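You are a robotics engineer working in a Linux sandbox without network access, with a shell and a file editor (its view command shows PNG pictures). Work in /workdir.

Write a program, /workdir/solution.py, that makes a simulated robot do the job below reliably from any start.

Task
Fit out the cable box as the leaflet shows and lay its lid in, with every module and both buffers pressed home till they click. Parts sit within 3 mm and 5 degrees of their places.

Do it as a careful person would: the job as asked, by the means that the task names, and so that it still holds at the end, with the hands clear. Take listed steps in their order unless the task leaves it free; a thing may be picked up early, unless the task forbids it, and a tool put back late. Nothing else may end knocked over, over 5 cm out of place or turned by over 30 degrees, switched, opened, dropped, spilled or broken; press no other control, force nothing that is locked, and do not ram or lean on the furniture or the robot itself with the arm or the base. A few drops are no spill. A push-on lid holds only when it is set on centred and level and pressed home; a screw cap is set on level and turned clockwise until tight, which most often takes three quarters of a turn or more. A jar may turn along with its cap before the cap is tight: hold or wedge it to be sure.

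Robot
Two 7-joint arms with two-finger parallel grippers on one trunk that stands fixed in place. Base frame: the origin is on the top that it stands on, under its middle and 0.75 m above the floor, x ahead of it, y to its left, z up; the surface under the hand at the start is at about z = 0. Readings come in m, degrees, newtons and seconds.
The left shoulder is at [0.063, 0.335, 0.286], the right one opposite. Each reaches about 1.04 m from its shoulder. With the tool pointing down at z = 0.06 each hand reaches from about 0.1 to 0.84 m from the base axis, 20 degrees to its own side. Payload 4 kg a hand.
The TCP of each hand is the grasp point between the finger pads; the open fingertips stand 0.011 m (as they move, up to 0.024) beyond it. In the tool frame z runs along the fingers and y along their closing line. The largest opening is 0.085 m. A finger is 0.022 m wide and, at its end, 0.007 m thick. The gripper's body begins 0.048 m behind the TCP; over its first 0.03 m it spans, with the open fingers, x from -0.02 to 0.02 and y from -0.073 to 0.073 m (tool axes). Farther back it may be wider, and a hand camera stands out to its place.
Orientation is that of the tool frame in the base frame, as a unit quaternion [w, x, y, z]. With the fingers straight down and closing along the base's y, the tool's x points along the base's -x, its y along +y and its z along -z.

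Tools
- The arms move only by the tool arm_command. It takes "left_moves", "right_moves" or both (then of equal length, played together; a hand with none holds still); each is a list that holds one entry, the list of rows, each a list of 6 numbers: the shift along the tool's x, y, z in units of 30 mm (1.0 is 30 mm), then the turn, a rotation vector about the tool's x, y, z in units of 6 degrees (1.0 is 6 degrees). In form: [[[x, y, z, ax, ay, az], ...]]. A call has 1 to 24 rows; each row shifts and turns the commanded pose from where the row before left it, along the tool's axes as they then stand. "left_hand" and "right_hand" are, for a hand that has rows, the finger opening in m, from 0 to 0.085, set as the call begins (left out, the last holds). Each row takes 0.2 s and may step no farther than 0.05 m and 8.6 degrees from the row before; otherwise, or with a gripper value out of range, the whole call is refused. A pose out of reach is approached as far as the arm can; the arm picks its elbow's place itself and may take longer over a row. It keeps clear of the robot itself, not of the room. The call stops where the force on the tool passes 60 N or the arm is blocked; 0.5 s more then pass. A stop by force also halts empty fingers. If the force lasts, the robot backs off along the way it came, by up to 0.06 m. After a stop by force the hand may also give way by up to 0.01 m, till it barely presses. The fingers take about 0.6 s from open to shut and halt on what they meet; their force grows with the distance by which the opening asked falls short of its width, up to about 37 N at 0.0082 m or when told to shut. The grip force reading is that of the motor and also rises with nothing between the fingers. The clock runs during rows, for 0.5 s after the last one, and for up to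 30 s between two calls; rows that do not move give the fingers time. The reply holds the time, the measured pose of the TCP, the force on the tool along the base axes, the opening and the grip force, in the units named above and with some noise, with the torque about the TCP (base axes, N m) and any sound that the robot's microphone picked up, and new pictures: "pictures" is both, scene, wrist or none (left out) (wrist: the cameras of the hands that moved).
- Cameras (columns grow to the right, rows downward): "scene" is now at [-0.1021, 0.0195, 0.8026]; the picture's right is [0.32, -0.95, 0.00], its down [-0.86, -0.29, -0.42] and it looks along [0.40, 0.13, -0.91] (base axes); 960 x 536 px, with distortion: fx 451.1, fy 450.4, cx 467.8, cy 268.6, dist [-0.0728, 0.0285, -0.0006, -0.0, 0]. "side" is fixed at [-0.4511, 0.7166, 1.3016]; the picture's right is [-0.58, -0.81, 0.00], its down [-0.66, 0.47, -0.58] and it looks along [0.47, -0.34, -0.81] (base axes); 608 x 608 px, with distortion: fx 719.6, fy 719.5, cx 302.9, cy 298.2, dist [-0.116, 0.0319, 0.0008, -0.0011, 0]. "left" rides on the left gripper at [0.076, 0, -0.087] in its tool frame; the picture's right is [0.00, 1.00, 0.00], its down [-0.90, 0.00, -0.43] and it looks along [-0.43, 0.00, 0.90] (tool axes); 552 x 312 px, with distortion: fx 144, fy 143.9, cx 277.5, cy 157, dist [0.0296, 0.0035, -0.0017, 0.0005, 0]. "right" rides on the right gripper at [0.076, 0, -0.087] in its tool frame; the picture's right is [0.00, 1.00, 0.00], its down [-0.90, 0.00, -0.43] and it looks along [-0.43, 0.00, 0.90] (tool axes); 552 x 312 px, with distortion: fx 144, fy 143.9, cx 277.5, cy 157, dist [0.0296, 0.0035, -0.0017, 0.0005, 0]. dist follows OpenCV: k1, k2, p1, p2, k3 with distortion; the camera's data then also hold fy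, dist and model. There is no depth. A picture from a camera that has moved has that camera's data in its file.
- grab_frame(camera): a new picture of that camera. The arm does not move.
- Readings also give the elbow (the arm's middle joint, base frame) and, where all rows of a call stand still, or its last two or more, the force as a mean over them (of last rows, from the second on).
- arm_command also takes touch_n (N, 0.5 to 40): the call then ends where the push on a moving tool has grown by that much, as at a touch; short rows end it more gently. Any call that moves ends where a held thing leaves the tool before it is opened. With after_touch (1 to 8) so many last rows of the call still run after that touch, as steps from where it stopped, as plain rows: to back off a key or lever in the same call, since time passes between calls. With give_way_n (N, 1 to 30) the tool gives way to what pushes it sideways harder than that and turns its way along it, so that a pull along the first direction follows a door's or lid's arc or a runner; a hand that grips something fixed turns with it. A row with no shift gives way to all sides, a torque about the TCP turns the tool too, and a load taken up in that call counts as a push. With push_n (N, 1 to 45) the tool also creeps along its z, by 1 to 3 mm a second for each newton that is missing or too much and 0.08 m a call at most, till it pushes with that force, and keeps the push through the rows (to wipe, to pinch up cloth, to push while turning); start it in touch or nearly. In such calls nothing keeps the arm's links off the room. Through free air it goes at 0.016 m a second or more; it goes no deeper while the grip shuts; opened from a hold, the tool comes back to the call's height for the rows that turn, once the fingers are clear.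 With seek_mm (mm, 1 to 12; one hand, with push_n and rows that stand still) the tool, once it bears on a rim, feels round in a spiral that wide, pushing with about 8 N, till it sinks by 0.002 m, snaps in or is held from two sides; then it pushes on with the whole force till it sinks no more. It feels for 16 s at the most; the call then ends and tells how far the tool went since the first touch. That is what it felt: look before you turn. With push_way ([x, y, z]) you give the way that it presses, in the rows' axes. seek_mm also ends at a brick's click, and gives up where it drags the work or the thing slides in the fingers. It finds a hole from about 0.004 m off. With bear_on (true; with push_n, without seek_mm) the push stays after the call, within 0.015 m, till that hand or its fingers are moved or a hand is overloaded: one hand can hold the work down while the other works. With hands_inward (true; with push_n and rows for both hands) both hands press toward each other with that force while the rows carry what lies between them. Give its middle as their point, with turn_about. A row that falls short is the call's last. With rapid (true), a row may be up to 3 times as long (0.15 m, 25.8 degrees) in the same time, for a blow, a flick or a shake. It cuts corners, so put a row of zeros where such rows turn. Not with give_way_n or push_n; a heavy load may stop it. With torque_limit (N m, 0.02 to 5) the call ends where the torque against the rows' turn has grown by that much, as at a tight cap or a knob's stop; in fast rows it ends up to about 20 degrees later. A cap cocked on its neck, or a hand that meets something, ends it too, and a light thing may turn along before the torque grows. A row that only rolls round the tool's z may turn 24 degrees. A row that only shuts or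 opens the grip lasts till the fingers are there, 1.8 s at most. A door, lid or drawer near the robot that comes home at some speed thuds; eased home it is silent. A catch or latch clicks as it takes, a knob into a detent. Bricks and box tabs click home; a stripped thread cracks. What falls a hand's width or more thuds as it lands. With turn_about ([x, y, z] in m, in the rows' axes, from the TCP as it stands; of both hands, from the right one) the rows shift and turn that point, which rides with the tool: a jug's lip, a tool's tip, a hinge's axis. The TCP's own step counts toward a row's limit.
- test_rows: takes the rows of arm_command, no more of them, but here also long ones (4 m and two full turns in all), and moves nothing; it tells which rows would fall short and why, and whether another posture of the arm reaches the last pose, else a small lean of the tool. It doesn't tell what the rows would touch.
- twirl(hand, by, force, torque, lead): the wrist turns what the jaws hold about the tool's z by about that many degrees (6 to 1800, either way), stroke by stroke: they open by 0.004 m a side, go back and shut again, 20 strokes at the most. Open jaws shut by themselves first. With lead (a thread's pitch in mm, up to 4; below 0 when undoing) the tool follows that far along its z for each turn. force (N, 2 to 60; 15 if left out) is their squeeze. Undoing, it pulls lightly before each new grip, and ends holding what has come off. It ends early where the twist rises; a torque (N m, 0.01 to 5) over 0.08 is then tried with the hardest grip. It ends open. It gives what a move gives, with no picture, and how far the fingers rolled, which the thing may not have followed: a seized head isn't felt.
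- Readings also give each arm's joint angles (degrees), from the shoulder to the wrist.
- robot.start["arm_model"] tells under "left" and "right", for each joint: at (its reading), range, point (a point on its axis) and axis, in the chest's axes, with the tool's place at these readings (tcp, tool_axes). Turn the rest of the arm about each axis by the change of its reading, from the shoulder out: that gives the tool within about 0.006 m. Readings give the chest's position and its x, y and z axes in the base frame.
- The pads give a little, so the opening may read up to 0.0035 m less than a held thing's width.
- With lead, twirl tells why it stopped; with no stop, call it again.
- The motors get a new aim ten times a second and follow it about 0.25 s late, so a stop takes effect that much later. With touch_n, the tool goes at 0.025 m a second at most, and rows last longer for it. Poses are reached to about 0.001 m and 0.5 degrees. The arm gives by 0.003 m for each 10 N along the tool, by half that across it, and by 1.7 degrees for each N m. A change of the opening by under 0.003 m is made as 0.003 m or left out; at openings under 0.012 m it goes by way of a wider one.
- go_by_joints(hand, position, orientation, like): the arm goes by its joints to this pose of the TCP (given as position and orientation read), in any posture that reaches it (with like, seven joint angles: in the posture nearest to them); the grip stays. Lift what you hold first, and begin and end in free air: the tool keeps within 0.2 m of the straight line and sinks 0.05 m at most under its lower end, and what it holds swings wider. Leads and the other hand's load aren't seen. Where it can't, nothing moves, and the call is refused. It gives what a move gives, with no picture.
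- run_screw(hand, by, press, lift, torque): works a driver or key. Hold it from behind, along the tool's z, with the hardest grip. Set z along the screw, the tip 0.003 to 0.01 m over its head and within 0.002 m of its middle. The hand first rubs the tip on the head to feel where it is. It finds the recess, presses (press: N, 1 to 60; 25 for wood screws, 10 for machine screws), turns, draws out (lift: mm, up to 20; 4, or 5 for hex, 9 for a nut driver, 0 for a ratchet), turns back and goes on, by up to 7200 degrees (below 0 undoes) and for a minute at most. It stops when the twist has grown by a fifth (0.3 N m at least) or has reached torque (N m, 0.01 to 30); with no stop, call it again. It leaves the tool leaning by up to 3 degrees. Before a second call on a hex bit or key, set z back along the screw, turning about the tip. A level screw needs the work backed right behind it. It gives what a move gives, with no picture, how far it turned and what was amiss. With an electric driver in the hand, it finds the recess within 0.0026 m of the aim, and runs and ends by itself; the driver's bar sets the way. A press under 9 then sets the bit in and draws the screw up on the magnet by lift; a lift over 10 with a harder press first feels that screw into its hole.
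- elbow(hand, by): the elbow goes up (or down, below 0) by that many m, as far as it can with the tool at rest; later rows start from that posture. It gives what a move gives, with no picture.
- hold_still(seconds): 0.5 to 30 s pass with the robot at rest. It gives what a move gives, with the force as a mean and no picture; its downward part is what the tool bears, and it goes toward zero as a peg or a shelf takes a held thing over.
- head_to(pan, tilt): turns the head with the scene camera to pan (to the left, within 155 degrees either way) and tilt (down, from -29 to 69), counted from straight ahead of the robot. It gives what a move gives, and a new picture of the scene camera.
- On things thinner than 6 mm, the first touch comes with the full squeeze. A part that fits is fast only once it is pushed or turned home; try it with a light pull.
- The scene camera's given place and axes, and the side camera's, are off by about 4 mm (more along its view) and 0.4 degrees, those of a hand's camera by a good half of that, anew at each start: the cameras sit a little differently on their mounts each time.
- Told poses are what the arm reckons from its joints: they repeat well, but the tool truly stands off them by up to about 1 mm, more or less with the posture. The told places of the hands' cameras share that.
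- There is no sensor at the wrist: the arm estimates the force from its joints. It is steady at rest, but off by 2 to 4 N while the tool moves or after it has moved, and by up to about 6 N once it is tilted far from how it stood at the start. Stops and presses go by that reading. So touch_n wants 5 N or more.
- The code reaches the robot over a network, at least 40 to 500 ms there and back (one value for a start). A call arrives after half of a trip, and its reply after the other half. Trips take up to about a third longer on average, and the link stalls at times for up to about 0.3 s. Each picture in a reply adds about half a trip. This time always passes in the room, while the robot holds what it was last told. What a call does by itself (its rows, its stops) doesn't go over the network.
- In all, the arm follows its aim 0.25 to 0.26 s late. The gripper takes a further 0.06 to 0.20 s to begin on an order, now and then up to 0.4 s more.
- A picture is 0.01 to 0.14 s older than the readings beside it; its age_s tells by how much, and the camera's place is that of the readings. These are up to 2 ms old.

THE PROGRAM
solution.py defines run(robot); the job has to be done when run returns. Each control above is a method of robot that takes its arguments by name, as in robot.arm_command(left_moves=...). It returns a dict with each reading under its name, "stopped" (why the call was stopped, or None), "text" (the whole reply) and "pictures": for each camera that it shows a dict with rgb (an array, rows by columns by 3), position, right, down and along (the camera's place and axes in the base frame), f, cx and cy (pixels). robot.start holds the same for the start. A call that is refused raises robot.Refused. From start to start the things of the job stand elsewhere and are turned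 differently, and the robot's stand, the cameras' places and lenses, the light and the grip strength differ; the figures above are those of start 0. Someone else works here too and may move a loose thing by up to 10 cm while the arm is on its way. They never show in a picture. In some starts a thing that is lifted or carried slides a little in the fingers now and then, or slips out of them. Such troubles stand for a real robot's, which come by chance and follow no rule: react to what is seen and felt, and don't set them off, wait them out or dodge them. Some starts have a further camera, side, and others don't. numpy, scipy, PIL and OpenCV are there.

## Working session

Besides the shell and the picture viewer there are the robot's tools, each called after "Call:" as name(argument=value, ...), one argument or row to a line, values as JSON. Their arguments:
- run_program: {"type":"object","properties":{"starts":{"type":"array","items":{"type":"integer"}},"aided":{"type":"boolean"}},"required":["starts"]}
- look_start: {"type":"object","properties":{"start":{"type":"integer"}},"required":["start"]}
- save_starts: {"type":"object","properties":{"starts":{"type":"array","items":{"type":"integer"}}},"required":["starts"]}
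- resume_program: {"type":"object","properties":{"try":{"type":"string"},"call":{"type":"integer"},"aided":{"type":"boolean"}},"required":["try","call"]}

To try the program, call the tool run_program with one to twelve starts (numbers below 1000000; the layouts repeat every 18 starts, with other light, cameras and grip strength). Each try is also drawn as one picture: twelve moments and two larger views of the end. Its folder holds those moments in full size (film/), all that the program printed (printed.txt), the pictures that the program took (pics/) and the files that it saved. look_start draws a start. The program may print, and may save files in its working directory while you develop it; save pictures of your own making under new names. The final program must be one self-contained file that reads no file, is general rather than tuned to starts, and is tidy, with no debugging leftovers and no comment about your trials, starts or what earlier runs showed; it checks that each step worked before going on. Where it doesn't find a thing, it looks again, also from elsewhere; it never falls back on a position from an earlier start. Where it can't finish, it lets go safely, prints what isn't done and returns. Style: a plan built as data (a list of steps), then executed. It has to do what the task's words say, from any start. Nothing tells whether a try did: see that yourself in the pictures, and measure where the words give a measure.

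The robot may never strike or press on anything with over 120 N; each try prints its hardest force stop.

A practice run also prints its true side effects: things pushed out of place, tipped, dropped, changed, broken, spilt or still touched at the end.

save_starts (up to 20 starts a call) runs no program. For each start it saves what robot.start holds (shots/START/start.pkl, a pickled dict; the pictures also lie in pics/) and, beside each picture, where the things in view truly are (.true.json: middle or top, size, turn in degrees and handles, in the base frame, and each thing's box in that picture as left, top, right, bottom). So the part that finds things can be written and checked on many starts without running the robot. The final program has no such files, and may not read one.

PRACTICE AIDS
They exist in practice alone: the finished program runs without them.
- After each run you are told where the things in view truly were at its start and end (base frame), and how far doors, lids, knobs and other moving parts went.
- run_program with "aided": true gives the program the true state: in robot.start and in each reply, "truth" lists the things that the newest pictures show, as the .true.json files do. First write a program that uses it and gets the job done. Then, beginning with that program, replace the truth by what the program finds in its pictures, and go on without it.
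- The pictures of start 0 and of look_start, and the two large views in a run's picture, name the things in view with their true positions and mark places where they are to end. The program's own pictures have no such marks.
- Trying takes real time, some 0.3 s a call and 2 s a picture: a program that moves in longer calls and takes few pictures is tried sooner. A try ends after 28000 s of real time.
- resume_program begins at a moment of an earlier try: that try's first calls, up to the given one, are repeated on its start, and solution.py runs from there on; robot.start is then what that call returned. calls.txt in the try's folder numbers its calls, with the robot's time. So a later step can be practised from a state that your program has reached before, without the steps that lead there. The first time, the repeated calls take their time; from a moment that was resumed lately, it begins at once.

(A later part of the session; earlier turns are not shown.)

```bash
cd /workdir && cat src/64_scout.py src/75_work.py src/80_plan.py
```

```text
# ---------------------------------------------------------------- keeping track of things

SURE, LIKELY = 0.46, 0.38
BORNE_OUT = 0.4


class Scout:
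    """Finds the things and keeps their places up to date."""

    def __init__(self, body):
        self.body, self.bench, self.views = body, body.bench, []

    def take_stock(self):
        """Survey the table and find all but the buffers, which show well only once its height has been felt."""
        body, bench = self.body, self.bench
        self.find_table()
        self.views = body.overview()
        self.views += survey(body, self.views)
        for thing in bench.things:
            if thing.kind is BOX:
                guesses = Evidence(body, self.views, thing).large(BOX, play((10, 10, 10), (0, 0, 10)))
                self.assume_box(max(guesses, key=self.assume_box))
            elif thing.kind is not BUFFER:
                self.find(thing, self.views)
            if not thing.kind.small:
                self.calibrate(3 * MM)

    def complete_stock(self, height):
        """Note the table's height, and search the survey for whatever is still missing."""
        self.bench.level(height)
        self.calibrate()
        for thing in self.bench.things:
            if not thing.found:
                self.find(thing, self.views)

    def find_table(self):
        """Find the leaflet, which tells where the wall and the table's edges are, and park the arms."""
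        body, bench = self.body, self.bench
        views = body.views(body.reading)
        bench.leaflet = find_leaflet(views)
        for arm, angle in itertools.product(body.arms, (90, -90, -90, 90)):
            if bench.leaflet is None:
                arm.glide(arm.tool @ turn(z=angle))
                views.append(arm.look())
                bench.leaflet = find_leaflet(views)
        if bench.leaflet is None:
            raise Trouble("the leaflet is not to be seen")
        for arm in sorted(body.arms, key=lambda arm: abs(arm.tool[1, 3])):
            arm.park()

    def assume_box(self, guess):
        """Fit the cameras afresh to the box in a pose, and give how well they then bear that pose out."""
        self.bench.mounts.clear()
        self.note(self.bench.the(BOX), guess)
        return self.align(3 * MM)

    def align(self, lift):
        """Fit the cameras' mounts and all things together, and give how well the views bear them out."""
        bench, things = self.bench, self.bench.known()
        guesses = [Guess(thing.shape, thing.place, LEVEL, self.body.blinds([thing])) for thing in things]
        for view in self.views:
            if view.camera not in HANDS:
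                bench.mounts[view.camera] = bench.mounts[view.camera] @ aimed(view, guesses)
        for thing, guess in zip(things, adjust(guesses, self.views, WIDE, bench.mounts, lift)):
            thing.place = guess.place
        return np.mean([guess.support for guess in guesses])

    def calibrate(self, lift=0.0):
        """Bring the cameras, the things and the leaflet into line; with lift also the table's height."""
        bench = self.bench
        self.align(lift)
        bench.height = bench.the(BOX).place[2, 3]
        board = raised(bench.leaflet, bench.height - bench.leaflet[2, 3]) @ LEAFLET_BOARD
        sheet = fit(LEAFLET_SHEET, board, self.views, LEVEL, bench.solids(), (8, 8) + WIDE)
        if sheet.support > BORNE_OUT:
            bench.leaflet = sheet.place @ inverse(LEAFLET_BOARD)

    def find(self, thing, views, last=None):
        """Search views for a thing on the table, or on whatever is under its last place. Tells whether it is found."""
        bench, kind = self.bench, thing.kind
        evidence, guesses = Evidence(self.body, views, thing), []
        if not kind.small:
            guesses.append(evidence.large(kind, LEVEL, thing.place[2, 3] - bench.height if thing.fitted else 0.0)[0])
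            if self.note(thing, guesses[0], guesses[0].support > (0.35 if last is None else 0.7)):
                return True
        for spot in evidence.spots(kind)[:24] if kind.small else ():
            guesses += evidence.resting(kind, spot)
            if kind is not BUFFER and guesses and guesses[-1].score > SURE + 0.04:
                return self.note(thing, guesses[-1])
        if last is not None and not thing.fitted:
            guesses += evidence.fallen(kind, last)
        guesses.sort(key=lambda guess: -guess.score)
        return any(self.examine(thing, rough.place, SURE) for rough in guesses[:4])

    def locate(self, thing, doubted=False):
        """Look closely at a thing. Where it is not, search for it, nearby at first and then all over the table.
        If its place on the table is doubted, search all over at once."""
        body, bench, last = self.body, self.bench, thing.place
        doubted = doubted and not bench.aloft(thing.shape, last)
        if thing.found and not doubted and self.examine(thing, last, LIKELY):
            return
        below = np.append(thing.middle[:2], bench.height + 0.05)
        for around in (None if doubted else below, None, None):
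            bench.lose(thing)
            views = close_views(body, below, 0.06, body.blinds(), 3) + survey(body, around=around) + body.overview()
            self.watch_box(views)
            if self.find(thing, views, last) and self.examine(thing, thing.place, LIKELY):
                return
        raise Trouble(f"the {thing.kind.name} is not to be found")

    def examine(self, thing, place, enough):
        """Look closely at a place where a thing may be. Tells whether it is there or just beside."""
        bench, kind, shape, middle = self.bench, thing.kind, thing.shape, carry(place, thing.shape.middle)
        views = close_views(self.body, middle, shape.radius, self.body.blinds(bench.company(thing)))
        aloft = bench.aloft(shape, place) and not thing.fitted
        if aloft:
            self.watch_box(views)
        evidence = Evidence(self.body, views, thing)
        if not evidence.views:
            return False
        guesses = [evidence.hunt(kind, [place] * 24, freedom, evidence.views, 3 * MM)
                   for freedom in ((LEVEL, FREE) if aloft else (LEVEL,))]
        if aloft and (guesses[0].score < LIKELY or not thing.found):
            guesses += evidence.tumbled(kind, place, 6 * MM, evidence.views, 5)
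        elif not aloft and kind.small and (guesses[0].score < SURE + 0.1 or kind is BUFFER):
            guesses += evidence.resting(kind, middle)
            if kind is not BUFFER and best(guesses).score < SURE + 0.04:
                guesses.append(evidence.hunt(kind, [best(guesses).place] * 24, FREE, evidence.views, 3 * MM))
        guess = max(guesses, key=lambda guess: guess.score - 0.05 * (guess.play is FREE))
        if kind.twin is not None:
            guess.place = max(guess.place, guess.place @ kind.twin, key=lambda place: evidence.marked(kind, place))
        hidden = 0.015 * (len(bench.company(thing)) - 1) * (kind is BOX)
        there = self.note(thing, guess, guess.score + hidden > enough)
        if there and aloft and not kind.small:
            self.refit(bench.host, views)
        return there

    def watch_box(self, views):
        """Make sure by these views that the box has not moved, unless the loose frame or lid may be hiding it."""
        bench, held = self.bench, [arm.held for arm in self.body.arms]
        covers = [thing for thing in (bench.the(FRAME), bench.the(LID)) if not thing.fitted and thing not in held]
        bare = all(thing.found and not bench.aloft(thing.shape, thing.place) for thing in covers)
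        if bare and bench.host.found and not self.refit(bench.host, views):
            bench.lose(bench.host)
            raise Trouble("the box is not where it was")

    def refit(self, thing, views):
        """Note a level thing's place as these views show it. Gives False where they show that it is not there.
        For a small part that has not been moved they count only as much as the views before them."""
        evidence = Evidence(self.body, views, thing)
        if evidence.faint(thing.kind, thing.place):
            views = evidence.nearest(thing.middle, 2)
            if not views:
                return True
            guess = evidence.hunt(BUFFER, [thing.place] * 24, LEVEL, views, 1.5 * MM)
        else:
            guess = max((fit(thing.shape, thing.place, views, freedom, self.body.blinds([thing]), reaches)
                         for freedom, reaches in ((STEADY, FINE), (LEVEL, WIDE))),
                        key=lambda guess: guess.support + 0.03 * (guess.play is STEADY))
            if guess.shown < 15:
                return True
        if thing.kind.small and apart(guess.place, thing.place) < 4.5 * MM:
            guess.place = partway(thing.place, guess.place, 0.5)
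        return self.note(thing, guess, guess.score > LIKELY or guess.support > BORNE_OUT)

    def study_hold(self, arm, views, swivel):
        """Note how the held thing sits in the fingers, which may have let it slide down and swivel by so much.
        The frame may also droop from the rail by which it is held."""
        kind, shape, blinds = arm.held.kind, arm.held.shape, self.body.blinds(self.bench.company(arm.held))
        hold, lean = inverse(arm.grasp.tool), 0.15 if kind.small else 2
        gripped = play((2 if kind is LID else 0.3, 0.7, 0.2), (lean, lean, 0.5), arm.tool)
        sliding = play((0.2, 0.2, 4), (0, 0, 0)) + play((0, 0, 0), (lean, lean + swivel, 0.5), arm.tool)
        guess = fit(shape, arm.tool @ hold, views, gripped, blinds, WIDE[3:])
        for droop in np.arange(0, 33, 2) * np.sign(carry(hold, shape.middle)[1]):
            seeds = [raised(arm.tool @ turn(x=droop, y=angle) @ hold, -drop * MM)
                     for drop in ((1, 5) if droop else (3, 6, 9, 12)) for angle in {-swivel, 0, swivel}]
            slid = max((fit(shape, seed, views, sliding, blinds, WIDE[3:]) for seed in seeds),
                       key=lambda guess: guess.support)
            guess = slid if slid.support > guess.support + 0.08 else guess
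            if kind is not FRAME or guess.support > 0.66:
                break
        if self.note(arm.held, guess, guess.support > 0.3):
            arm.hold = inverse(arm.tool) @ guess.place

    def note(self, thing, guess, good=True):
        if good:
            self.bench.move(thing, guess.place)
        return good
# ---------------------------------------------------------------- handling the parts

ATTEMPTS = 16


@dataclass(eq=False)
class Step:
    """Fit a part to its seat in the box. It meets the box `entry` over the seat and has found its opening once it is
    below `catch`. Where there is a flat `ledge` so far behind the opening, the part's height is first felt on it.
    A part that is to lie `flush` is afterwards felt against the frame."""
    words: str
    kind: Kind
    seat: np.ndarray
    entry: float
    catch: float
    clicks: bool = False
    ledge: float = 0.0
    flush: bool = False


class Fitter:
    """Carries out steps, and checks each before it goes on."""

    def __init__(self, body):
        self.body, self.bench, self.scout = body, body.bench, Scout(body)
        self.box, self.approved, self.nudging = self.bench.the(BOX), pose(), False

    def prepare(self):
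        self.scout.take_stock()
        self.scout.complete_stock(self.table_height())

    def table_height(self):
        """Feel the table's height at a free spot."""
        for spot in free_spots(self.body, Thing(BUFFER))[:5]:
            with suppress(Trouble), self.fingertips_over(Thing(BUFFER, pose(spot))) as arm:
                return self.feel_table(arm)
        raise Trouble("the table's height could not be felt")

    def seat(self, step):
        return self.box.place @ step.seat

    def make_room(self, steps):
        """Shift the open box a little if the hands cannot get at all these steps' seats where it stands."""
        origin = self.box.place
        if self.bench.host is not self.box or apart(origin, self.approved) < 2.5 * MM:
            return
        for _ in range(3):
            take, place = box_shift(self.body, steps, origin)
            if take:
                with trying("shift the box"):
                    self.drag_box(take, place)
                self.scout.locate(self.box)
            if not take or apart(self.box.place, place) < 3 * MM:
                break
        self.approved = self.box.place

    def drag_box(self, way, place):
        with self.coming_by(way) as arm:
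            self.grip(arm, way, self.box)
            try:
                arm.glide(raised(arm.tool, 3 * MM))
                for _ in range(2):
                    goal = way.poses(place)[-1]
                    arm.glide(raised(goal, arm.tool[2, 3] - goal[2, 3]), 3 * MM, touch_n=40)
                arm.glide(raised(arm.tool, -3 * MM))
            finally:
                arm.release(way.opening)
                self.bench.move(self.box, pose((*self.box.place[:2, 3], place[2, 3]), place[:3, :3]))

    def regroup(self):
        """After trouble, find the box again if it is lost and lay down what a hand still holds."""
        if not self.box.found:
            self.scout.locate(self.bench.host)
        for arm in self.body.arms:
            if arm.held:
                self.let_go(arm)

    def carry_out(self, step):
        """Look at the part and do what it needs next, till it has clicked or, if it has no catch, till sight and touch
        show it in its seat. A black part hardly shows in the dark box, so there it is followed by touch alone."""
        part = self.bench.loose(step.kind, self.seat(step))
        clicks, presses, felt, seated, progress = self.body.clicks, 0, np.inf, False, -1
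        black = step.kind.colour == "black"
        for attempt in range(ATTEMPTS):
            with trying(step.words):
                self.regroup()
                if not (black and -3 * MM < felt < step.catch):
                    self.scout.locate(part, doubted=(attempt - progress) % 4 == 0)
                aside, high, askew = misfit(part, self.seat(step))
                down = not step.clicks and felt < (1.1 if step.flush else 2.3) * MM and presses >= (step.flush or black)
                entered = aside < (3 + 2 * step.flush) * MM and abs(high) < step.catch + 2 * MM and askew < 20
                if down and aside < 5 * MM and abs(high) < 4 * MM and askew < 8:
                    seated = True
                elif entered and presses < (4 if step.clicks else 2):
                    presses += 1
                    felt = self.press_on(part, step)
                else:
                    presses, felt = 0, np.inf
                    felt = self.bring(part, step)
                progress = attempt
            if seated or (step.clicks and self.body.clicks > clicks):
                part.place, part.found, part.fitted = self.seat(step), self.box.found, True
                return
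        raise Trouble(f"the {part.kind.name} is not in its seat")

    def press_on(self, part, step):
        """Press a part into its seat with the fingertips. Gives how high over it the part is then felt."""
        host = self.bench.host
        datum = self.press_top(host, host.place) if step.flush else 0
        felt = self.press_top(part, self.seat(step), hard=step.clicks) - datum
        part.place = raised(self.seat(step), max(felt, 0))
        return felt

    def press_top(self, thing, place, hard=False):
        """Press on a thing's top. Gives how much higher that is than with the thing in a place."""
        with self.fingertips_over(thing, hard) as arm:
            if arm.feel(raised(arm.tool, -25 * MM)):
                if hard:
                    arm.bear_down()
                arm.press(GENTLE)
            return hand_solids(arm.opening).bottoms(arm.tool) - carry(place, thing.shape.corners)[:, 2].max()

    def bring(self, part, step):
        """Take a part to its seat or, where no one grasp leads there, to a stopover on the table. Nudge it first
        where there is no grasp, or where it lies on something and the best grasp has failed before.
        Gives how high over its seat it was felt to stop."""
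        seat = self.seat(step)
        take, give, place = next_move(self.body, part, seat, step.entry)
        perched = part.kind.small and self.bench.aloft(part.shape, part.place)
        self.nudging = not take or (perched and take.arm.misgivings(take.stroke[-1]) > 0 and not self.nudging)
        if self.nudging:
            self.nudge(part)
            return np.inf
        with self.coming_by(take) as arm:
            self.grip(arm, take, part)
            self.lift(arm, take)
        if part.kind is FRAME:
            give = self.allow_for_droop(arm, give, place, step.entry * (place is seat))
        if place is seat:
            return self.insert(give, step)
        self.lay_down(give, place)
        return np.inf

    def nudge(self, part):
        """Shove or drag a part with the fingertips out of a corner where no hand can take it."""
        way, place = way_out(self.body, part)
        dragging = hand_solids(0).bottoms(way.stroke[-1]) > part.middle[2]
        with self.coming_by(way) as arm:
            if arm.feel(way.stroke[2], 5 * MM) or arm.feel(raised(way.stroke[-1], -15 * MM * dragging)) != dragging:
                raise Trouble(f"the fingers did not come down by the {part.kind.name} as they should")
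            if dragging:
                arm.glide(raised(arm.tool, -1.2 * MM))
            stretch = (place - part.place)[:3, 3]
            arm.glide(pose(stretch + unit(stretch) * 8 * MM) @ arm.tool, 2.2 * MM, touch_n=GENTLE)
            arm.feel(raised(arm.tool, 5 * MM) if dragging else raised(way.stroke[-1], 2 * MM), 5 * MM)
            part.place = place

    @contextmanager
    def coming_by(self, way):
        """Bring the arm to an approach's hover, and draw it back from wherever the work has ended."""
        arm = way.arm
        try:
            if not arm.held:
                arm.ready_fingers(way.opening)
            arm.travel(way.posture)
            if not arm.reaches(way.stroke[2::2]):
                arm.failures += [way.stroke[-1]] * 3
                raise Trouble(f"the {arm.name} arm would fall short")
            try:
                yield arm
            finally:
                hover, _, mouth, _, _ = way.stroke
                if arm.tool[2, 3] < mouth[2, 3]:
                    arm.glide(raised(arm.tool, mouth[2, 3] - arm.tool[2, 3]), 6 * MM)
                arm.glide(hover)
        except Trouble:
            arm.failures.append(way.stroke[-1])
            raise

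    @contextmanager
    def fingertips_over(self, part, hard=False):
        """Bring the fingertips over a part. A hard press wants the elbow near, and is made in a new way each time."""
        def cost(way):
            elbow = way.arm.chain.forward(way.posture[None])[1][0, 3]
            lever = np.linalg.norm((elbow - part.middle)[:2])
            return way.cost + 0.3 * way.arm.parked + hard * 15 * max(lever - ELBOW_LEVER, 0)

        ways = approaches(self.body.arms, part, part.place, part.shape.presses, laden=False).values()
        if not ways:
            raise Trouble(f"no hand can press on the {part.kind.name}")
        way = min(ways, key=cost)
        way.arm.failures += [way.stroke[-1] @ turn(z=flip) for flip in (0, 180) if hard]
        with self.coming_by(way) as arm:
            arm.feel(way.stroke[-1], 5 * MM)
            yield arm

    def feel_table(self, arm):
        """Lower the fingertips onto the table and give its height."""
        hand = hand_solids(arm.opening)
        met = arm.feel(raised(arm.tool, self.bench.height - 12 * MM - hand.bottoms(arm.tool)))
        height = hand.bottoms(arm.tool)
        if not met or height > self.bench.height + 10 * MM:
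            raise Trouble("the fingers did not come down on the table")
        return height

    def grip(self, arm, way, part):
        """From the hover, look at the part once more, come down round it and close the fingers."""
        name, grasp = part.kind.name, way.grasp
        if not self.scout.refit(part, [arm.look()]):
            raise Trouble(f"the {name} is not where it was")
        hover, mouth, tool = way.poses(part.place)
        arm.glide(hover)
        blocked = arm.feel(mouth, 5 * MM)
        if not blocked and hand_solids(grasp.width).bottoms(tool) < self.bench.height + 2.5 * MM:
            rise = self.feel_table(arm) - self.bench.height
            tool = raised(tool, rise)
            blocked = abs(rise) > 3 * MM or (not grasp.light and arm.glide(tool))
        elif not blocked:
            blocked = arm.feel(tool, 3 * MM)
        if blocked:
            raise Trouble(f"the fingers met something on their way round the {name}")
        arm.spread(grasp.width - grasp.squeeze)
        if abs(arm.opening - grasp.width) > min(4.5 * MM, grasp.squeeze / 2):
            arm.spread(way.opening)
            raise Trouble(f"the fingers did not close on the {name} as they should")
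        arm.grasp = replace(grasp, tool=grasp.tool @ pose(within(tool, arm.tool[:3, 3]) * (1, 0, 1)))
        arm.held, arm.hold = part, inverse(arm.grasp.tool)

    def lift(self, arm, way):
        """Lift a small part clear, unless it drags something heavy along."""
        start, part = arm.tool, arm.held
        hover, mouth, _ = way.poses(part.place)
        goals = (mouth, partway(mouth, hover, 0.2)) if part.kind.small else ()
        if any(arm.glide(goal, 5 * MM, touch_n=GENTLE) for goal in goals):
            arm.feel(start, 5 * MM)
            arm.release(way.opening)
            raise Trouble(f"the {part.kind.name} is caught on something")

    def allow_for_droop(self, arm, way, place, entry):
        """Look at the lifted frame. If it droops, raise it clear and give an approach in which the hand leans to
        keep it level."""
        self.scout.study_hold(arm, [arm.look()], 0)
        grasp = replace(arm.grasp, tool=inverse(arm.hold))
        if np.linalg.norm(twist(arm.grasp.tool, grasp.tool)) < 6:
            return way
        arm.glide(raised(arm.tool, max(self.bench.height + 30 * MM - arm.load().bottoms(arm.tool), 0)))
        return approaches([arm], arm.held, place, [grasp], entry).get((arm, grasp), way)

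    def lay_down(self, way, place):
        """Set the held part on the table; a grommet without pressing, since it would bend."""
        with self.coming_by(way) as arm:
            mouth, tool = way.poses(place)[1], place @ way.like @ inverse(arm.hold)
            if arm.feel(mouth, 5 * MM) and arm.tool[2, 3] > mouth[2, 3] + 20 * MM:
                raise Trouble(f"something is in the way of the {arm.held.kind.name}")
            arm.feel(raised(tool, 0.3 * MM if arm.held.kind is GROMMET else -6 * MM))
            self.bench.move(arm.held, raised(place, self.bench.height - arm.held.shape.solids.bottoms(place)))
            arm.release(way.opening)

    def ease_down(self, way, place):
        """Lower the frame, which may hang from its rail, along an arc; if it comes to stand, tip it over flat."""
        with self.coming_by(way) as arm:
            for stop in way.stroke[1:]:
                if arm.feel(stop, 4 * MM):
                    break
            self.bench.move(arm.held, place)
            arm.release(way.opening)
            arm.glide(raised(way.stroke[-1], arm.tool[2, 3] - way.stroke[-1, 2, 3]), 4 * MM, touch_n=GENTLE)

    def insert(self, way, step):
        with self.coming_by(way) as arm:
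            if not any(self.enter(arm, way, step, swivel) for swivel in (0, 5, 2)):
                raise Trouble(f"the {step.kind.name} does not go in")
            part = arm.held
            arm.release(way.opening)
        _, felt, _ = misfit(part, self.seat(step))
        if part.kind.small:
            self.scout.refit(self.bench.host, [arm.look()])
        part.place = self.seat(step)
        return felt

    def enter(self, arm, way, step, swivel):
        """Line the held part up over its seat by sight and let it down by feel. Tells whether it went in."""
        def goal(over, behind=0.0):
            return self.seat(step) @ shift(0, behind, over) @ way.like @ inverse(arm.hold)

        def height():
            return arm.tool[2, 3] - goal(0)[2, 3]

        for _ in range(2):
            views = [arm.look()] + ([] if step.kind.small else self.body.overview())
            self.scout.study_hold(arm, views, swivel)
            self.scout.watch_box(views)
            arm.feel(goal(step.entry + MOUTH), 5 * MM)
        if step.ledge:
            arm.feel(goal(step.entry + MOUTH, step.ledge), 3 * MM)
            if arm.feel(goal(0, step.ledge)):
                arm.hold = inverse(arm.tool) @ raised(arm.held.place, step.entry - height())
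            arm.glide(raised(arm.tool, 3 * MM))
            arm.feel(goal(step.entry + 3 * MM), 3 * MM)
        arm.feel(goal(step.entry + 2 * MM))
        clicks = self.body.clicks
        for leeway in (0, 2.5 * MM, 2.5 * MM):
            if leeway:
                arm.seek()
            arm.feel(raised(arm.tool, -height() - 6 * MM))
            if step.clicks and height() < min(step.catch + leeway, step.entry - MM):
                self.press_home(arm, clicks)
            if self.body.clicks > clicks or height() < (0.7 if leeway or step.clicks else 0.4) * step.catch:
                return True
        arm.glide(goal(step.entry + 2 * MOUTH))
        return False

    def press_home(self, arm, clicks):
        """Press harder and harder till more than so many clicks have been heard."""
        for force in FIRM:
            arm.press(force)
            if self.body.clicks > clicks:
                break

    def let_go(self, arm):
        """Lay down at a free spot what a hand holds."""
        part = arm.held
        hanging = part.kind is FRAME and arm.grasp.askew
        if hanging:
            arm.feel(raised(arm.tool, max(self.bench.height + 0.23 - arm.tool[2, 3], 0)), 5 * MM)
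        for spot in free_spots(self.body, part, haste=arm.grasp.askew):
            ways = [(arching(way, place) if hanging else way, place) for place in stopovers(self.body, part, spot)
                    for way in approaches([arm], part, place, [arm.grasp]).values()]
            if any(np.isfinite(way.cost) for way, _ in ways):
                put_down = self.ease_down if hanging else self.lay_down
                return put_down(*min(ways, key=lambda entry: entry[0].cost))
        raise Trouble(f"there is no place to lay the {part.kind.name} down")

    def withdraw(self):
        """Lay down what is still held, if need be on whatever is under it, and take the hands clear."""
        for arm in sorted(self.body.arms, key=lambda arm: not arm.held):
            with suppress(Trouble):
                if arm.held:
                    self.let_go(arm)
            with suppress(Trouble):
                if arm.held and arm.feel(raised(arm.tool, self.bench.height - arm.tool[2, 3]), 5 * MM):
                    arm.release(arm.opening + 8 * MM)
                    arm.glide(raised(arm.tool, LEAD))
                if not arm.held and self.bench.leaflet is not None:
                    arm.park()


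@contextmanager
def trying(words):
    try:
        yield
    except Trouble as trouble:
        print(f"While trying to {words}: {trouble}.")


def misfit(part, seat):
    """How far a part's middle lies beside and over its place in a seat, and by how much the part is turned."""
    x, y, z = within(seat, part.middle) - part.shape.middle
    turns = min((twist(seat @ like, part.place) for like in part.shape.likes), key=np.linalg.norm)
    return np.hypot(x, y), z, np.linalg.norm(turns[:2] if part.kind is BUFFER else turns)
# ---------------------------------------------------------------- the plan, as the leaflet has it

THINGS = (BOX, FRAME, LID, SWITCH, CHARGER, HOLDER, SOCKET, SOCKET, GROMMET, GROMMET, DATA, BUFFER, BUFFER)

MODULE_FIT = dict(entry=16 * MM, catch=13 * MM, clicks=True)
GROMMET_FIT = dict(entry=30 * MM, catch=9 * MM)
FRAME_FIT = dict(entry=15 * MM, catch=6 * MM)
BUFFER_FIT = dict(entry=5.7 * MM, catch=3.5 * MM, clicks=True, ledge=5.5 * MM)
LID_FIT = dict(entry=4 * MM, catch=3.2 * MM, flush=True)

PLAN = [
    Step("click the switch into bay 1", SWITCH, shift(-0.110, 0.012, 0.008), **MODULE_FIT),
    Step("click a socket into bay 2", SOCKET, shift(-0.055, 0.012, 0.008), **MODULE_FIT),
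    Step("click a socket into bay 3", SOCKET, shift(0.0, 0.012, 0.008), **MODULE_FIT),
    Step("click the charger into bay 4", CHARGER, shift(0.055, 0.012, 0.008), **MODULE_FIT),
    Step("click the data module into bay 5", DATA, shift(0.110, 0.012, 0.008), **MODULE_FIT),
    Step("slide a grommet into the left notch", GROMMET, shift(-0.1585, 0.0, 0.028), **GROMMET_FIT),
    Step("slide a grommet into the right notch", GROMMET, shift(0.1585, 0.0, 0.028), **GROMMET_FIT),
    Step("set the frame on the box", FRAME, shift(0.0, 0.0, 0.043), **FRAME_FIT),
    Step("click a buffer into the left hole", BUFFER, shift(-0.130, -0.035, 0.043), **BUFFER_FIT),
    Step("click a buffer into the right hole", BUFFER, shift(0.130, -0.035, 0.043), **BUFFER_FIT),
    Step("lay the lid into the frame", LID, shift(0.0, 0.010, 0.061), **LID_FIT),
]


def run(robot):
    fitter = Fitter(Body(robot, Bench(THINGS)))
    steps = list(PLAN)
    try:
        fitter.prepare()
        while steps:
            fitter.make_room(steps)
            fitter.carry_out(steps[0])
            print(f"Done: {steps.pop(0).words}.")
    except Exception as reason:  # Whatever has gone wrong, the hands are still to let go safely.
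        print(f"Stopped: {reason}.")
        for step in steps:
            print(f"Not done: {step.words}.")
    fitter.withdraw()
```

```bash
cd /workdir && cat src/35_fit.py src/62_search.py && cat dev/t_lid.py
```

```text
# ---------------------------------------------------------------- fitting shapes to the edges in pictures

CAMERA_PLAY = np.array([3 * MM] * 3 + [np.radians(0.4)] * 3)
# How many pixels off an edge is looked for, round by round.
FINE, WIDE = (2, 1.5, 1.5), (6, 5, 4, 3, 2, 1.5, 1.5)


def play(shifts, turns, frame=pose()):
    """How far a pose may give along and about the axes of a frame, in millimetres and degrees."""
    return np.kron(np.eye(2), frame[:3, :3]) * np.concatenate([np.multiply(shifts, MM), np.radians(turns)])


STEADY, LEVEL, FREE = play((1, 1, 0), (0, 0, 1)), play((10, 10, 0), (0, 0, 10)), play((10, 10, 10), (10, 10, 10))


def nudged(place, pivot, change):
    return pose(pivot + change[:3]) @ turn(*np.degrees(change[3:])) @ pose(-pivot) @ place


class Sighting:
    """The edges of a part that one view should show."""

    def __init__(self, shape, place, view, blinds):
        points = carry(place, shape.edges[:, 0])
        shown = view.frames(points)
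        shown[shown] = shape.showing(within(place, view.eye), shape.edges[shown])
        shown[shown] = ~(blinds.hide(view.eye, points[shown], 2 * MM) | view.robot.hide(view.eye, points[shown]))
        self.view, self.edges = view, shape.edges[shown]

    def measure(self, place, reach):
        """For each edge sample: its point, the pixels by which a metre's shift moves it across, the pixels by
        which the picture's edge lies off it, its weight, and how clear that edge is."""
        points = carry(place, self.edges[:, 0])
        pixels = self.view.pixels(points)
        slopes = (self.view.pixels(points[:, None] + np.eye(3) * MM) - pixels[:, None]) / MM
        stretch = np.einsum("ni,nij->nj", self.edges[:, 1] @ place[:3, :3].T, slopes) * EDGE_STEP
        along = unit(stretch)
        across = along[:, ::-1] * (-1, 1)
        misses, clear = self.nearest_edges(pixels, along, across, reach)
        weights = np.minimum(np.linalg.norm(stretch, axis=1) / 3, 1)
        pairs = KDTree(pixels).query_pairs(4, output_type="ndarray").T
        spacing = np.abs(((pixels[pairs[0]] - pixels[pairs[1]]) * across[pairs[0]]).sum(1))
        parallel = np.abs((along[pairs[0]] * along[pairs[1]]).sum(1)) > 0.95
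        weights[pairs[:, parallel & (spacing > 0.6) & (spacing < 3)]] *= 0.25
        return points, np.einsum("nij,nj->ni", slopes, across), misses, weights, clear

    def nearest_edges(self, pixels, along, across, reach):
        steps = np.arange(-reach - 1.25, reach + 1.3, 0.5)
        strips = (pixels[:, None, None] + across[:, None, None] * steps[:, None, None]
                  + along[:, None, None] * np.array([-1.2, 0, 1.2])[:, None])
        profiles = sample(self.view.rgb, strips).mean(2)
        rises = np.linalg.norm(profiles[:, 3:] - profiles[:, :-3], axis=2)
        before, rise, after, offsets = rises[:, :-2], rises[:, 1:-1], rises[:, 2:], steps[1:-4] + 0.75
        peaks = rise * ((rise > before) & (rise >= after))
        best = np.arange(len(pixels)), (peaks * np.exp(-(offsets / reach) ** 2)).argmax(1)
        bend = np.minimum(before - 2 * rise + after, -1e-6)
        return offsets[best[1]] + ((before - after) / bend)[best] / 4, np.clip(peaks[best] / self.view.noise - 1, 0, 1)


@dataclass(eq=False)
class Guess:
    """A pose of a shape, with the share of its edges that the pictures bear out and how much of them they show."""
    shape: Shape
    place: np.ndarray
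    play: np.ndarray
    blinds: Solids
    support: float = 0.0
    shown: float = 0.0
    score: float = 0.0

    @property
    def middle(self):
        return carry(self.place, self.shape.middle)


def adjust(guesses, views, reaches, mounts=None, lift=0.0):
    """Move the guesses onto the edges in the views; with mounts the cameras give too, with lift the table does."""
    cameras = sorted({view.camera for view in views}) if mounts is not None else []
    sightings = [(index, guess, Sighting(guess.shape, guess.place, view, guess.blinds))
                 for index, guess in enumerate(guesses) for view in views]
    sightings = [entry for entry in sightings if len(entry[2].edges) > 3]
    total = np.zeros((len(guesses) + len(cameras) + 1, 6))
    for reach in reaches if sightings else ():
        levers, offsets, trusts, tallies = [], [], [], np.zeros((len(guesses), 2))
        for index, guess, sighting in sightings:
            points, pulls, misses, weights, clear = sighting.measure(guess.place, reach)
            lever, view = np.zeros((len(points), *total.shape)), sighting.view
            arms = points - carry(guess.place, guess.shape.middle)
            lever[:, index] = np.hstack([pulls, np.cross(arms, pulls)]) @ guess.play
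            lever[:, -1, 0] = pulls[:, 2] * lift
            if cameras:
                pulls = pulls @ view.place[:3, :3]
                lever[:, len(guesses) + cameras.index(view.camera)] = -CAMERA_PLAY * np.hstack(
                    [pulls, np.cross(within(view.place, points), pulls)])
            levers.append(lever.reshape(len(points), -1))
            offsets.append(misses)
            trusts.append(weights * clear)
            tallies[index] += (weights * clear * np.exp(-(misses / 1.1) ** 4)).sum(), weights.sum()
        step = robust_step(np.vstack(levers), np.concatenate(offsets), np.concatenate(trusts), total.ravel(), reach / 3)
        step = step.reshape(total.shape)
        total += step
        for guess, change, (borne, shown) in zip(guesses, step, tallies):
            moved = nudged(guess.place, carry(guess.place, guess.shape.middle), guess.play @ change)
            guess.place, guess.support, guess.shown = raised(moved, step[-1, 0] * lift), borne / (shown + 1), shown
        for camera, change in zip(cameras, step[len(guesses):]):
            mounts[camera] = mounts[camera] @ nudged(pose(), np.zeros(3), change * CAMERA_PLAY)
    return guesses


def aimed(view, guesses):
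    """The turn of a camera by which the edges of the guesses fall best on those in its picture."""
    edges = [(guess.place, Sighting(guess.shape, guess.place, view, guess.blinds).edges) for guess in guesses]
    pixels, ahead = (view.pixels(np.vstack([carry(place, edge[:, 0] + edge[:, 1] * far) for place, edge in edges]))
                     for far in (0, MM))
    if len(pixels) < 100:
        return pose()
    offsets, along = np.array(list(itertools.product(range(-20, 21), repeat=2))), as_complex(ahead - pixels)
    matches = as_complex(sample(view.ridges, pixels + offsets[:, None])) * along.conj() / (along + 1e-6)
    right, down = np.degrees(offsets[matches.real.sum(1).argmax()] / view.focal)
    return turn(x=down, y=-right)


def robust_step(levers, offsets, trusts, so_far, scale):
    """The least-squares step that explains the offsets, heeding far-off ones little and keeping the total small."""
    step = np.zeros(len(so_far))
    for width in scale * np.array([3, 2, 1, 1]):
        weighted = levers.T * (trusts / (1 + ((offsets - levers @ step) / width) ** 2))
        step = np.linalg.solve(weighted @ levers + np.eye(len(step)), weighted @ offsets - so_far)
    return step


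def fit(shape, place, views, freedom, blinds, reaches):
    return adjust([Guess(shape, place, freedom, blinds)], views, reaches)[0]
# ---------------------------------------------------------------- finding things in views

random = np.random.default_rng(0)
OVERLAP = 8 * MM
# In different lights: how bright a buffer's side is against the table, and how much brighter its top.
BUFFER_LIGHTS = ((0.85, 0.35), (0.7, 0.2), (0.7, 0.08))


def tinted(colour, tints):
    """From 0 to 1, how well tints, the logarithms of colours over the table's, go with a colour's name."""
    red, green, blue = np.moveaxis(tints, -1, 0)
    if colour == "red":
        return ramp(red - green, 0.35, 0.6)
    if colour == "blue":
        return ramp(blue - red, 0.35, 0.6)
    if colour == "wood":
        return ramp(red - blue, 0.2, 0.35) * ramp(red - green, 0.55, 0.4)
    plain = ramp(np.abs(red - blue), 0.45, 0.3)
    return plain * ramp(green, *{"black": (-0.4, -0.85), "pale": (-1.6, -1.2), "white": (-0.95, -0.6)}[colour])


def standing_out(values, reach):
    """By how much each cell of a map exceeds its surroundings, where it is not part of a line or a border."""
    sides = [ndimage.shift(values, spoke[:2] * reach, order=0, mode="nearest") for spoke in spokes(24)]
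    return values - np.minimum(sides[:12], sides[12:]).max(0)


def buffer_shades(axes, points, sight):
    """How bright a buffer and its shadow look past points round its middle, in each light and for each of its axes."""
    axes = axes[:, None].astype("f")
    offsets = points.astype("f") + axes * 9 * MM
    rise, along = axes @ sight.astype("f") + 1e-6, np.einsum("nij,nij->ni", offsets, axes)
    across, run = offsets - along[..., None] * axes, sight.astype("f") - rise[..., None] * axes
    pace = (run ** 2).sum(2) + 1e-6
    passing = -np.einsum("nij,nij->ni", across, run) / pace
    miss = np.einsum("nij,nij->ni", across, across) - passing ** 2 * pace
    offsets -= axes * 12 * MM
    ground = offsets - sight.astype("f") * (offsets[..., 2:] + 6 * MM) / np.float32(sight[2])
    shadows = 1 - 0.4 * np.minimum((7.5 * MM) ** 2 / np.einsum("nij,nij->ni", ground, ground), 1)
    nearest, shades = np.full(shadows.shape, np.inf, "f"), shadows
    for (radius, (low, high)), light in zip(BUFFER_DRUMS, (0.95, 1)):
        chord = np.sqrt(np.maximum((radius * MM) ** 2 - miss, 0) / pace)
        middle, span = ((low + high) / 2 * MM - along) / rise, (high - low) / 2 * MM / np.abs(rise)
        enter = np.maximum(passing - chord, middle - span)
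        hit = enter < np.minimum(np.minimum(passing + chord, middle + span), nearest)
        upward = np.where(enter > middle - span, (across[..., 2] + enter * run[..., 2]) / (radius * MM),
                          -np.sign(rise) * axes[..., 2])
        shades = np.where(hit, [light * (side + gain * np.clip(upward, -1, 1)) for side, gain in BUFFER_LIGHTS], shades)
        nearest = np.where(hit, enter, nearest)
    return np.log(shades)


def best(guesses):
    return max(guesses, key=lambda guess: guess.score)


def strewn(shape, place, scatter, blinds, table):
    """Random poses in which a shape that drops from about a place first meets something other than the table."""
    count, middle = int(12000 + scatter / MM * 1200), carry(place, shape.middle)
    seeds = np.tile(place, (count, 1, 1))
    axes, origins = seeds[:, :3, :3], seeds[:, :3, 3]
    if len(shape.rests) > 1:
        axes[:] = spins((0, 0, 1), random.uniform(0, 2 * np.pi, count)) @ random.choice(shape.rests, count)[:, :3, :3]
    tumbles = random.normal(0, 0.25, (count, 3)) * random.choice((0.1, 1, 2, 4, 8)[:1 + len(shape.rests)], (count, 1))
    axes[:] = Rotation.from_rotvec(tumbles).as_matrix() @ axes
    origins[:] = random.normal(middle, scatter * random.choice((0.2, 1, 1), (count, 1))) - axes @ shape.middle
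    chart, sky = Chart(pose(middle), (-0.3, 0.3), (-0.3, 0.3), 2 * MM), middle + (0, 0, 99)
    relief = sky[2] - (sky[2] - table) * np.minimum(blinds.reach(sky, chart.points(table) - sky), 1)
    points = shape.sketch[0][:80, 0].astype("f") @ axes.transpose(0, 2, 1).astype("f") + origins[:, None].astype("f")
    columns, rows = np.clip((points[..., :2] - middle[:2] + 0.3) / chart.cell + 0.5, 0, len(relief) - 1).astype(int).T
    lifts = (relief[rows, columns].T - points[..., 2]).max(1)
    lifts -= random.uniform(0, 0.6 * min(shape.radius, 0.03), count) * random.choice((0, 0, 1), count)
    origins[:, 2] += lifts
    return seeds[(lifts + points[..., 2].min(1) > table + 1.5 * MM) & (origins[:, 2] < table + 0.12)]


class Evidence:
    """Views, with all else that is known to stand in them, against which many poses of a thing are scored at once."""

    def __init__(self, body, views, thing):
        bench, blinds = body.bench, body.blinds(body.bench.company(thing))
        self.bench, self.blinds, self.depths, self.tints, self.fields = bench, blinds, {}, {}, {}
        self.decoys = [] if thing.found or not thing.kind.small else bench.known()
        table = bench.chart(0.015, 0.03).points(bench.height)
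        for view in views:
            self.depths[view] = np.minimum(view.robot_depths, view.depths(blinds) + 2 * MM)
            bare = table[view.sees(table, self.depths[view])]
            if len(bare) > 5:
                shades = view.shades()
                self.tints[view] = shades - np.percentile(sample(shades, view.pixels(bare)), 60, axis=0).astype("f")
        self.views = list(self.tints)

    def ridges(self, view):
        """A view's edges. In the search for a lost part, those that known things account for count less."""
        if view not in self.fields:
            drawn, depths = np.zeros_like(view.ridges), cv2.dilate(self.depths[view], None) + 4 * MM
            for other in self.decoys:
                edges = other.shape.edges[other.shape.showing(within(other.place, view.eye), other.shape.edges)]
                edges = edges[view.sees(carry(other.place, edges[:, 0]), depths)]
                ends = view.pixels(carry(other.place, edges[:, :1] + edges[:, 1:2] * EDGE_STEP * [[-0.5], [0.5]]))
                for (start, end), way in zip(ends.round().astype(int), as_complex(unit(ends[:, 1] - ends[:, 0])) ** 2):
                    cv2.line(drawn, start, end, (float(way.real), float(way.imag)), 3)
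            explained = ramp((unit(view.ridges) * drawn).sum(2, keepdims=True), 0.4, 0.8)
            self.fields[view] = view.ridges * (1 - 0.65 * explained).astype("f")
        return self.fields[view]

    def nearest(self, point, count):
        """The views that show a point most finely."""
        points = point + CORNERS * 8 * MM
        shares = {view: view.sees(points, self.depths[view]).mean() for view in self.views}
        return sorted((view for view in self.views if shares[view] >= 0.5),
                      key=lambda view: view.grain(point) / shares[view])[:count]

    def laid(self, chart, height, read):
        """The mean over the views of what `read` makes of their tints, laid on a chart at a height over the table."""
        points, total, weight = chart.points(self.bench.height + height), 0, 0.3
        for view in self.views:
            pixels = view.pixels(points)
            seen = view.sees(points, self.depths[view], pixels)
            if seen.any():
                share = seen * np.minimum(2.5 * MM / view.grain(points), 1) ** 2
                total, weight = total + share * read(sample(self.tints[view], pixels), seen), weight + share
        return total / weight + np.zeros(points.shape[:2])

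    def faint(self, kind, place):
        """Whether this is a buffer on the pale table, where its edges hardly show."""
        return kind is BUFFER and abs(kind.shape.solids.bottoms(place) - self.bench.height) < MM

    def likeness(self, places, view):
        """How well a view agrees with the shades of a buffer on the table, in each of many poses."""
        def detail(patches):
            return (patches - ndimage.gaussian_filter(patches, 2, axes=(1, 2))).reshape(len(patches), -1)

        middles = places[:, :3, 3] + places[:, :3, :3] @ BUFFER.shape.middle
        middles, rows = np.unique(middles.round(5), axis=0, return_inverse=True)
        axes, columns = np.unique(places[:, :3, 2].round(3), axis=0, return_inverse=True)
        sight, steps = unit(middles.mean(0) - view.eye), np.arange(-14, 15) * MM
        side = unit(np.cross(sight, view.place[:3, 1]))
        patch = steps[:, None, None] * side + steps[:, None] * np.cross(sight, side)
        points, whole = middles[:, None, None] + patch, np.exp(-(np.hypot(steps[:, None], steps) / (13 * MM)) ** 4)
        pixels = view.pixels(points)
        windows = (whole * view.sees(points, self.depths[view] + 4 * MM, pixels)).reshape(len(middles), -1)
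        seen = sample(self.tints[view], pixels, cv2.INTER_CUBIC).mean(3)
        seen = unit(windows * detail(np.maximum(seen, np.median(seen) - 0.6)))
        drawn = buffer_shades(axes, patch.reshape(-1, 3), sight).reshape(-1, *whole.shape)
        drawn = detail(ndimage.gaussian_filter(drawn, view.grain(middles[0]) / MM, axes=(1, 2))).T
        matches = (seen * windows) @ drawn / np.sqrt(windows ** 2 @ drawn ** 2 + 1e-9)
        matches = matches.reshape(len(middles), -1, len(axes)).max(1)
        return matches[rows, columns] * ramp(windows.sum(1) / whole.sum(), 0, 0.7)[rows]

    def scores(self, kind, places, views, tolerance):
        """From 0 to 1, how well the views bear out each of many poses."""
        if self.faint(kind, places[0]):
            return np.maximum(np.mean([self.likeness(places, view) for view in views], 0), 0) ** 1.5
        return self.outlined(kind, places, views, tolerance)

    def outlined(self, kind, places, views, tolerance):
        """How well the views show a part's edges, within a tolerance, and its colour in each of many poses."""
        edges, sights, showing = kind.shape.sketch
        usable = np.flatnonzero(showing.mean(0) > 0.02)[:36 if tolerance > 3 * MM else 180]
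        axes, origins = places[:, :3, :3].transpose(0, 2, 1), places[:, None, :3, 3]
        points, ways = edges[usable, 0] @ axes + origins, edges[usable, 1] @ axes * MM
        skin = (0.75 * edges[:20, 0] + 0.25 * kind.shape.middle) @ axes + origins
        total = 0
        for view in views:
            grain = view.grain(origins[0, 0])
            blur = max(tolerance / grain - 0.5, 0.1)
            field = cv2.GaussianBlur(self.ridges(view), (0, 0), blur) * np.float32(np.hypot(1, blur))
            eyes = ((view.eye - origins) @ places[:, :3, :3])[:, 0] - kind.shape.middle
            pixels = view.pixels(points)
            along = as_complex(view.pixels(points + ways) - pixels)
            lengths = np.abs(along) * showing[(eyes @ sights.T).argmax(1)][:, usable]
            shown = lengths * view.sees(points, self.depths[view] + 4 * MM, pixels)
            match = (as_complex(sample(field, pixels)) * along.conj() / (along + 1e-6)).real
            score = (shown * np.clip(match, -0.3, 1)).sum(1) / (0.7 * shown.sum(1) + 0.3 * lengths.sum(1) + 1e-6)
            if kind.colour:
                pixels = view.pixels(skin)
                seen = view.sees(skin, self.depths[view], pixels)
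                agreeing = (seen * tinted(kind.colour, sample(self.tints[view], pixels))).sum(1) / (seen.sum(1) + 0.5)
                score = score * (0.2 + 0.8 * agreeing ** 2)
            total = total + score
        return total / len(views)

    def marked(self, kind, place):
        """How well the views show the marks that tell a part's pose from its twin."""
        if kind is GROMMET:
            points, total = carry(place, kind.marks), 0
            for view in self.views:
                hidden = kind.shape.solids.hide(within(place, view.eye), kind.marks)
                hidden |= ~view.sees(points, self.depths[view])
                pale, dark = sample(self.tints[view], view.pixels(points)).mean(2).T
                total += np.clip(pale - dark - 0.1, -0.2, 0.2) @ ~hidden.any(1)
            return total
        sightings = [Sighting(shape, place, view, self.blinds) for view in self.views
                     for shape in (kind.shape, Shape(kind.shape.solids, kind.marks))]
        measures = [sighting.measure(place, 2) for sighting in sightings if len(sighting.edges) > 3]
        return sum(np.mean(clear * np.exp(-(misses / 0.7) ** 2)) for _, _, misses, _, clear in measures)

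    def hunt(self, kind, seeds, freedom, views, tolerance):
        """Narrow many rough poses down to the one that fits best."""
        shape, places = kind.shape, np.array(seeds)
        free = np.abs(freedom).sum(1) > 0
        while True:
            scores = self.scores(kind, places, views, tolerance)
            places = places[np.argsort(-scores)[:8 * free.sum()]]
            if tolerance < min(MM, shape.radius / 30):
                break
            tolerance *= 0.65 if free.sum() < 6 else 0.8
            copies = np.repeat(places, 4 * free.sum(), 0)
            changes = random.normal(size=(len(copies), 6)) * free * tolerance
            middles = copies[:, :3, :3] @ shape.middle + copies[:, :3, 3] + changes[:, :3]
            copies[:, :3, :3] = Rotation.from_rotvec(changes[:, 3:] / shape.radius).as_matrix() @ copies[:, :3, :3]
            copies[:, :3, 3] = middles - copies[:, :3, :3] @ shape.middle
            places = np.concatenate([places, copies])
        faint = self.faint(kind, places[0])
        guess = (Guess(shape, places[0], freedom, self.blinds, scores.max()) if faint
                 else fit(shape, places[0], views, freedom, self.blinds, FINE))
        cores = carry(guess.place, shape.solids.balls[shape.solids.balls[:, 3] > 0, :3])
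        overlap = -self.blinds.gaps(carry(guess.place, shape.edges[:, 0])).min()
        if overlap < min(OVERLAP, shape.radius / 3) and np.mean(self.blinds.gaps(cores) < 0) < 0.45:
            outline = self.outlined(kind, guess.place[None], views, MM)[0]
            guess.score = guess.support + 0.8 * outline - 0.1 if faint else np.sqrt(max(outline, 0) * guess.support)
        return guess

    def resting(self, kind, spot):
        """The best pose, if any view shows the spot, of a small part that lies about there on whichever face."""
        views = self.nearest(spot, 3)
        if not views:
            return []
        step, reach = kind.shape.radius / 4.5, 6 if kind is BUFFER else 2
        offsets = np.arange(-reach, reach + 1) * step
        seeds = np.array([pose((spot[0] + x, spot[1] + y, self.bench.height)) @ turn(z=yaw)
                          for x, y, yaw in itertools.product(offsets, offsets, range(0, 360, 15))])
        guesses = [self.hunt(kind, seeds @ rest, LEVEL, views, 0.6 * step) for rest in kind.shape.rests]
        return [best(guesses)]

    def fallen(self, kind, place):
        """The best poses, each at another spot, of a part that has dropped from a place onto other things."""
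        views = self.nearest(np.append(carry(place, kind.shape.middle)[:2], self.bench.height + 0.06), 4)
        guesses = [best([rough] + self.tumbled(kind, rough.place, 6 * MM, self.nearest(rough.middle, 3), 3))
                   for rough in self.tumbled(kind, place, 40 * MM, views, 8)]
        return [guess for guess in guesses if guess is best(
            other for other in guesses if np.linalg.norm(other.middle - guess.middle) < 10 * MM)]

    def tumbled(self, kind, place, scatter, views, count):
        """The best poses, at so many spots, of a part that lies anyhow on other things round about a place."""
        shape, seeds = kind.shape, strewn(kind.shape, place, scatter, self.blinds, self.bench.height)
        if not views or not len(seeds):
            return []
        tolerance, guesses = np.clip(shape.radius / 8, 3.1 * MM, 9 * MM), []
        batches = np.array_split(seeds, 1 + len(seeds) // 5000)
        scores = np.concatenate([self.scores(kind, batch, views, tolerance) for batch in batches])
        middles = seeds[:, :3, :3] @ shape.middle + seeds[:, :3, 3]
        while len(guesses) < count and scores.max() > 0:
            near = np.linalg.norm(middles - middles[scores.argmax()], axis=1) < 3.5 * tolerance
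            guesses.append(self.hunt(kind, seeds[near][:30000], FREE, views, tolerance))
            scores[near] = 0
        return guesses

    def spots(self, kind):
        """Places on the table where a small part of this kind may lie, the likeliest first."""
        def cue(tints, _):
            grey = tints.mean(2)
            if kind.colour == "pale":
                return ramp(np.maximum(ndimage.white_tophat(grey, 7), ndimage.black_tophat(grey, 7)), 0.03, 0.2)
            if kind.colour == "white":
                return ramp(ndimage.morphological_gradient(grey, 5), 0.08, 0.35)
            return tinted(kind.colour, tints)

        chart, size = self.bench.chart(3 * MM, 0.01), kind.shape.radius / (3 * MM)
        height = carry(kind.shape.rests[0], kind.shape.middle)[2] * 1.3
        points = chart.points(self.bench.height + height)
        cues = self.laid(chart, height, cue) * (self.blinds.gaps(points - (0, 0, height / 2)) > height / 2 + 2 * MM)
        blobs = standing_out(cv2.GaussianBlur(cues, (0, 0), size / 4), 1.2 * size + 3)
        peaks = (blobs == ndimage.maximum_filter(blobs, int(2 * size) + 3)) & (blobs > 0.08)
        return points[peaks][np.argsort(-blobs[peaks])]

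    def large(self, kind, freedom, height=0.0):
        """Level poses of the box, the frame or the lid at a height over the table, either way round, the best first."""
        chart, edges = self.bench.chart(4 * MM), kind.shape.edges
        edges = edges[(np.abs(edges[:, 1, 2]) < 0.5) & kind.shape.showing(np.array([0, 0, 9]), edges)]
        levels = np.round(edges[:, 0, 2] / 0.02)
        layers, vacant = [], self.blinds.gaps(chart.points(self.bench.height + 10 * MM)) > 7.5 * MM
        for level in np.unique(levels):
            points, ways, _ = edges[levels == level].transpose(1, 0, 2)
            field = self.laid(chart, height + points[:, 2].mean(), lambda tints, seen: as_complex(ridges(tints, seen)))
            layers.append((ndimage.gaussian_filter(field * vacant, 0.7), points, as_complex(ways) ** 2))
        found = [raised(place, self.bench.height + height) for place in chart.sweep(layers, 2, 3)]
        reverse = next(place for place in found if place[:3, 0] @ found[0][:3, 0] < -0.98)
        guesses = []
        for place in (found[0], found[0] @ turn(z=180), reverse):
            points = carry(place, edges[:, 0])
            views = sorted(self.views, key=lambda view: -view.sees(points).mean() / view.grain(place[:3, 3]))
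            guesses.append(self.hunt(kind, [place] * 40, freedom, views[:5], 6 * MM))
        return sorted(guesses, key=lambda guess: -guess.support)
import sys,glob,os,time
from ctx import *
e=LID.shape.edges; H=Shape(LID.shape.solids,e[(np.abs(e[:,0,:2])<0.036).all(1)])
def profile(place,views,blinds):
    gs=[fit(H,place@shift(x*MM,0,0),views,play((1,0.5,0.5),(0,0,0),place),blinds,FINE) for x in range(-44,45,2)]
    xs=np.array([within(place,g.place[:3,3])[0]*1e3 for g in gs]); s=np.array([g.support for g in gs]); i=s.argmax()
    return '%+.1f(%.2f/%.2f)'%(xs[i],s[i],s[np.abs(xs-xs[i])>4].max())
for d in sorted(glob.glob('/workdir/runs/'+sys.argv[1])):
    run=os.path.basename(d); L=open(d+'/log.txt').read().split('\n'); on=False; vs=[]; todo=[]
    for l in L:
        if l.startswith('STEP'): on='lay the lid' in l; vs=[]
        if l.startswith('   view'): vs.append(int(l.split()[1]))
        if on and l.startswith(' note lid') and vs:
            if len(vs)<4 and l.endswith('ok'): todo.append((vs[:],l))
            vs=[]
    if not todo: continue
    V=load(run); out=[]; t0=time.time()
    for vs,l in todo:
        body=scene(run,V,vs[0]); b=body.bench; t=b.the(LID); views=[V[i] for i in vs]
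        x=[float(w) for w in l.split('(')[1].split(')')[0].replace('| yaw','').replace('tilt','').split()]
        place=pose(np.array(x[:3])*MM)@turn(z=x[3])
        out.append(('H' if V[vs[0]].meta['holds'] else 'T' if x[2]<20 else 'S')+profile(place,views,body.blinds([t])))
    print(run[:3]+run[9:],' '.join(out),'%.1fs'%((time.time()-t0)/len(todo)),flush=True)
```

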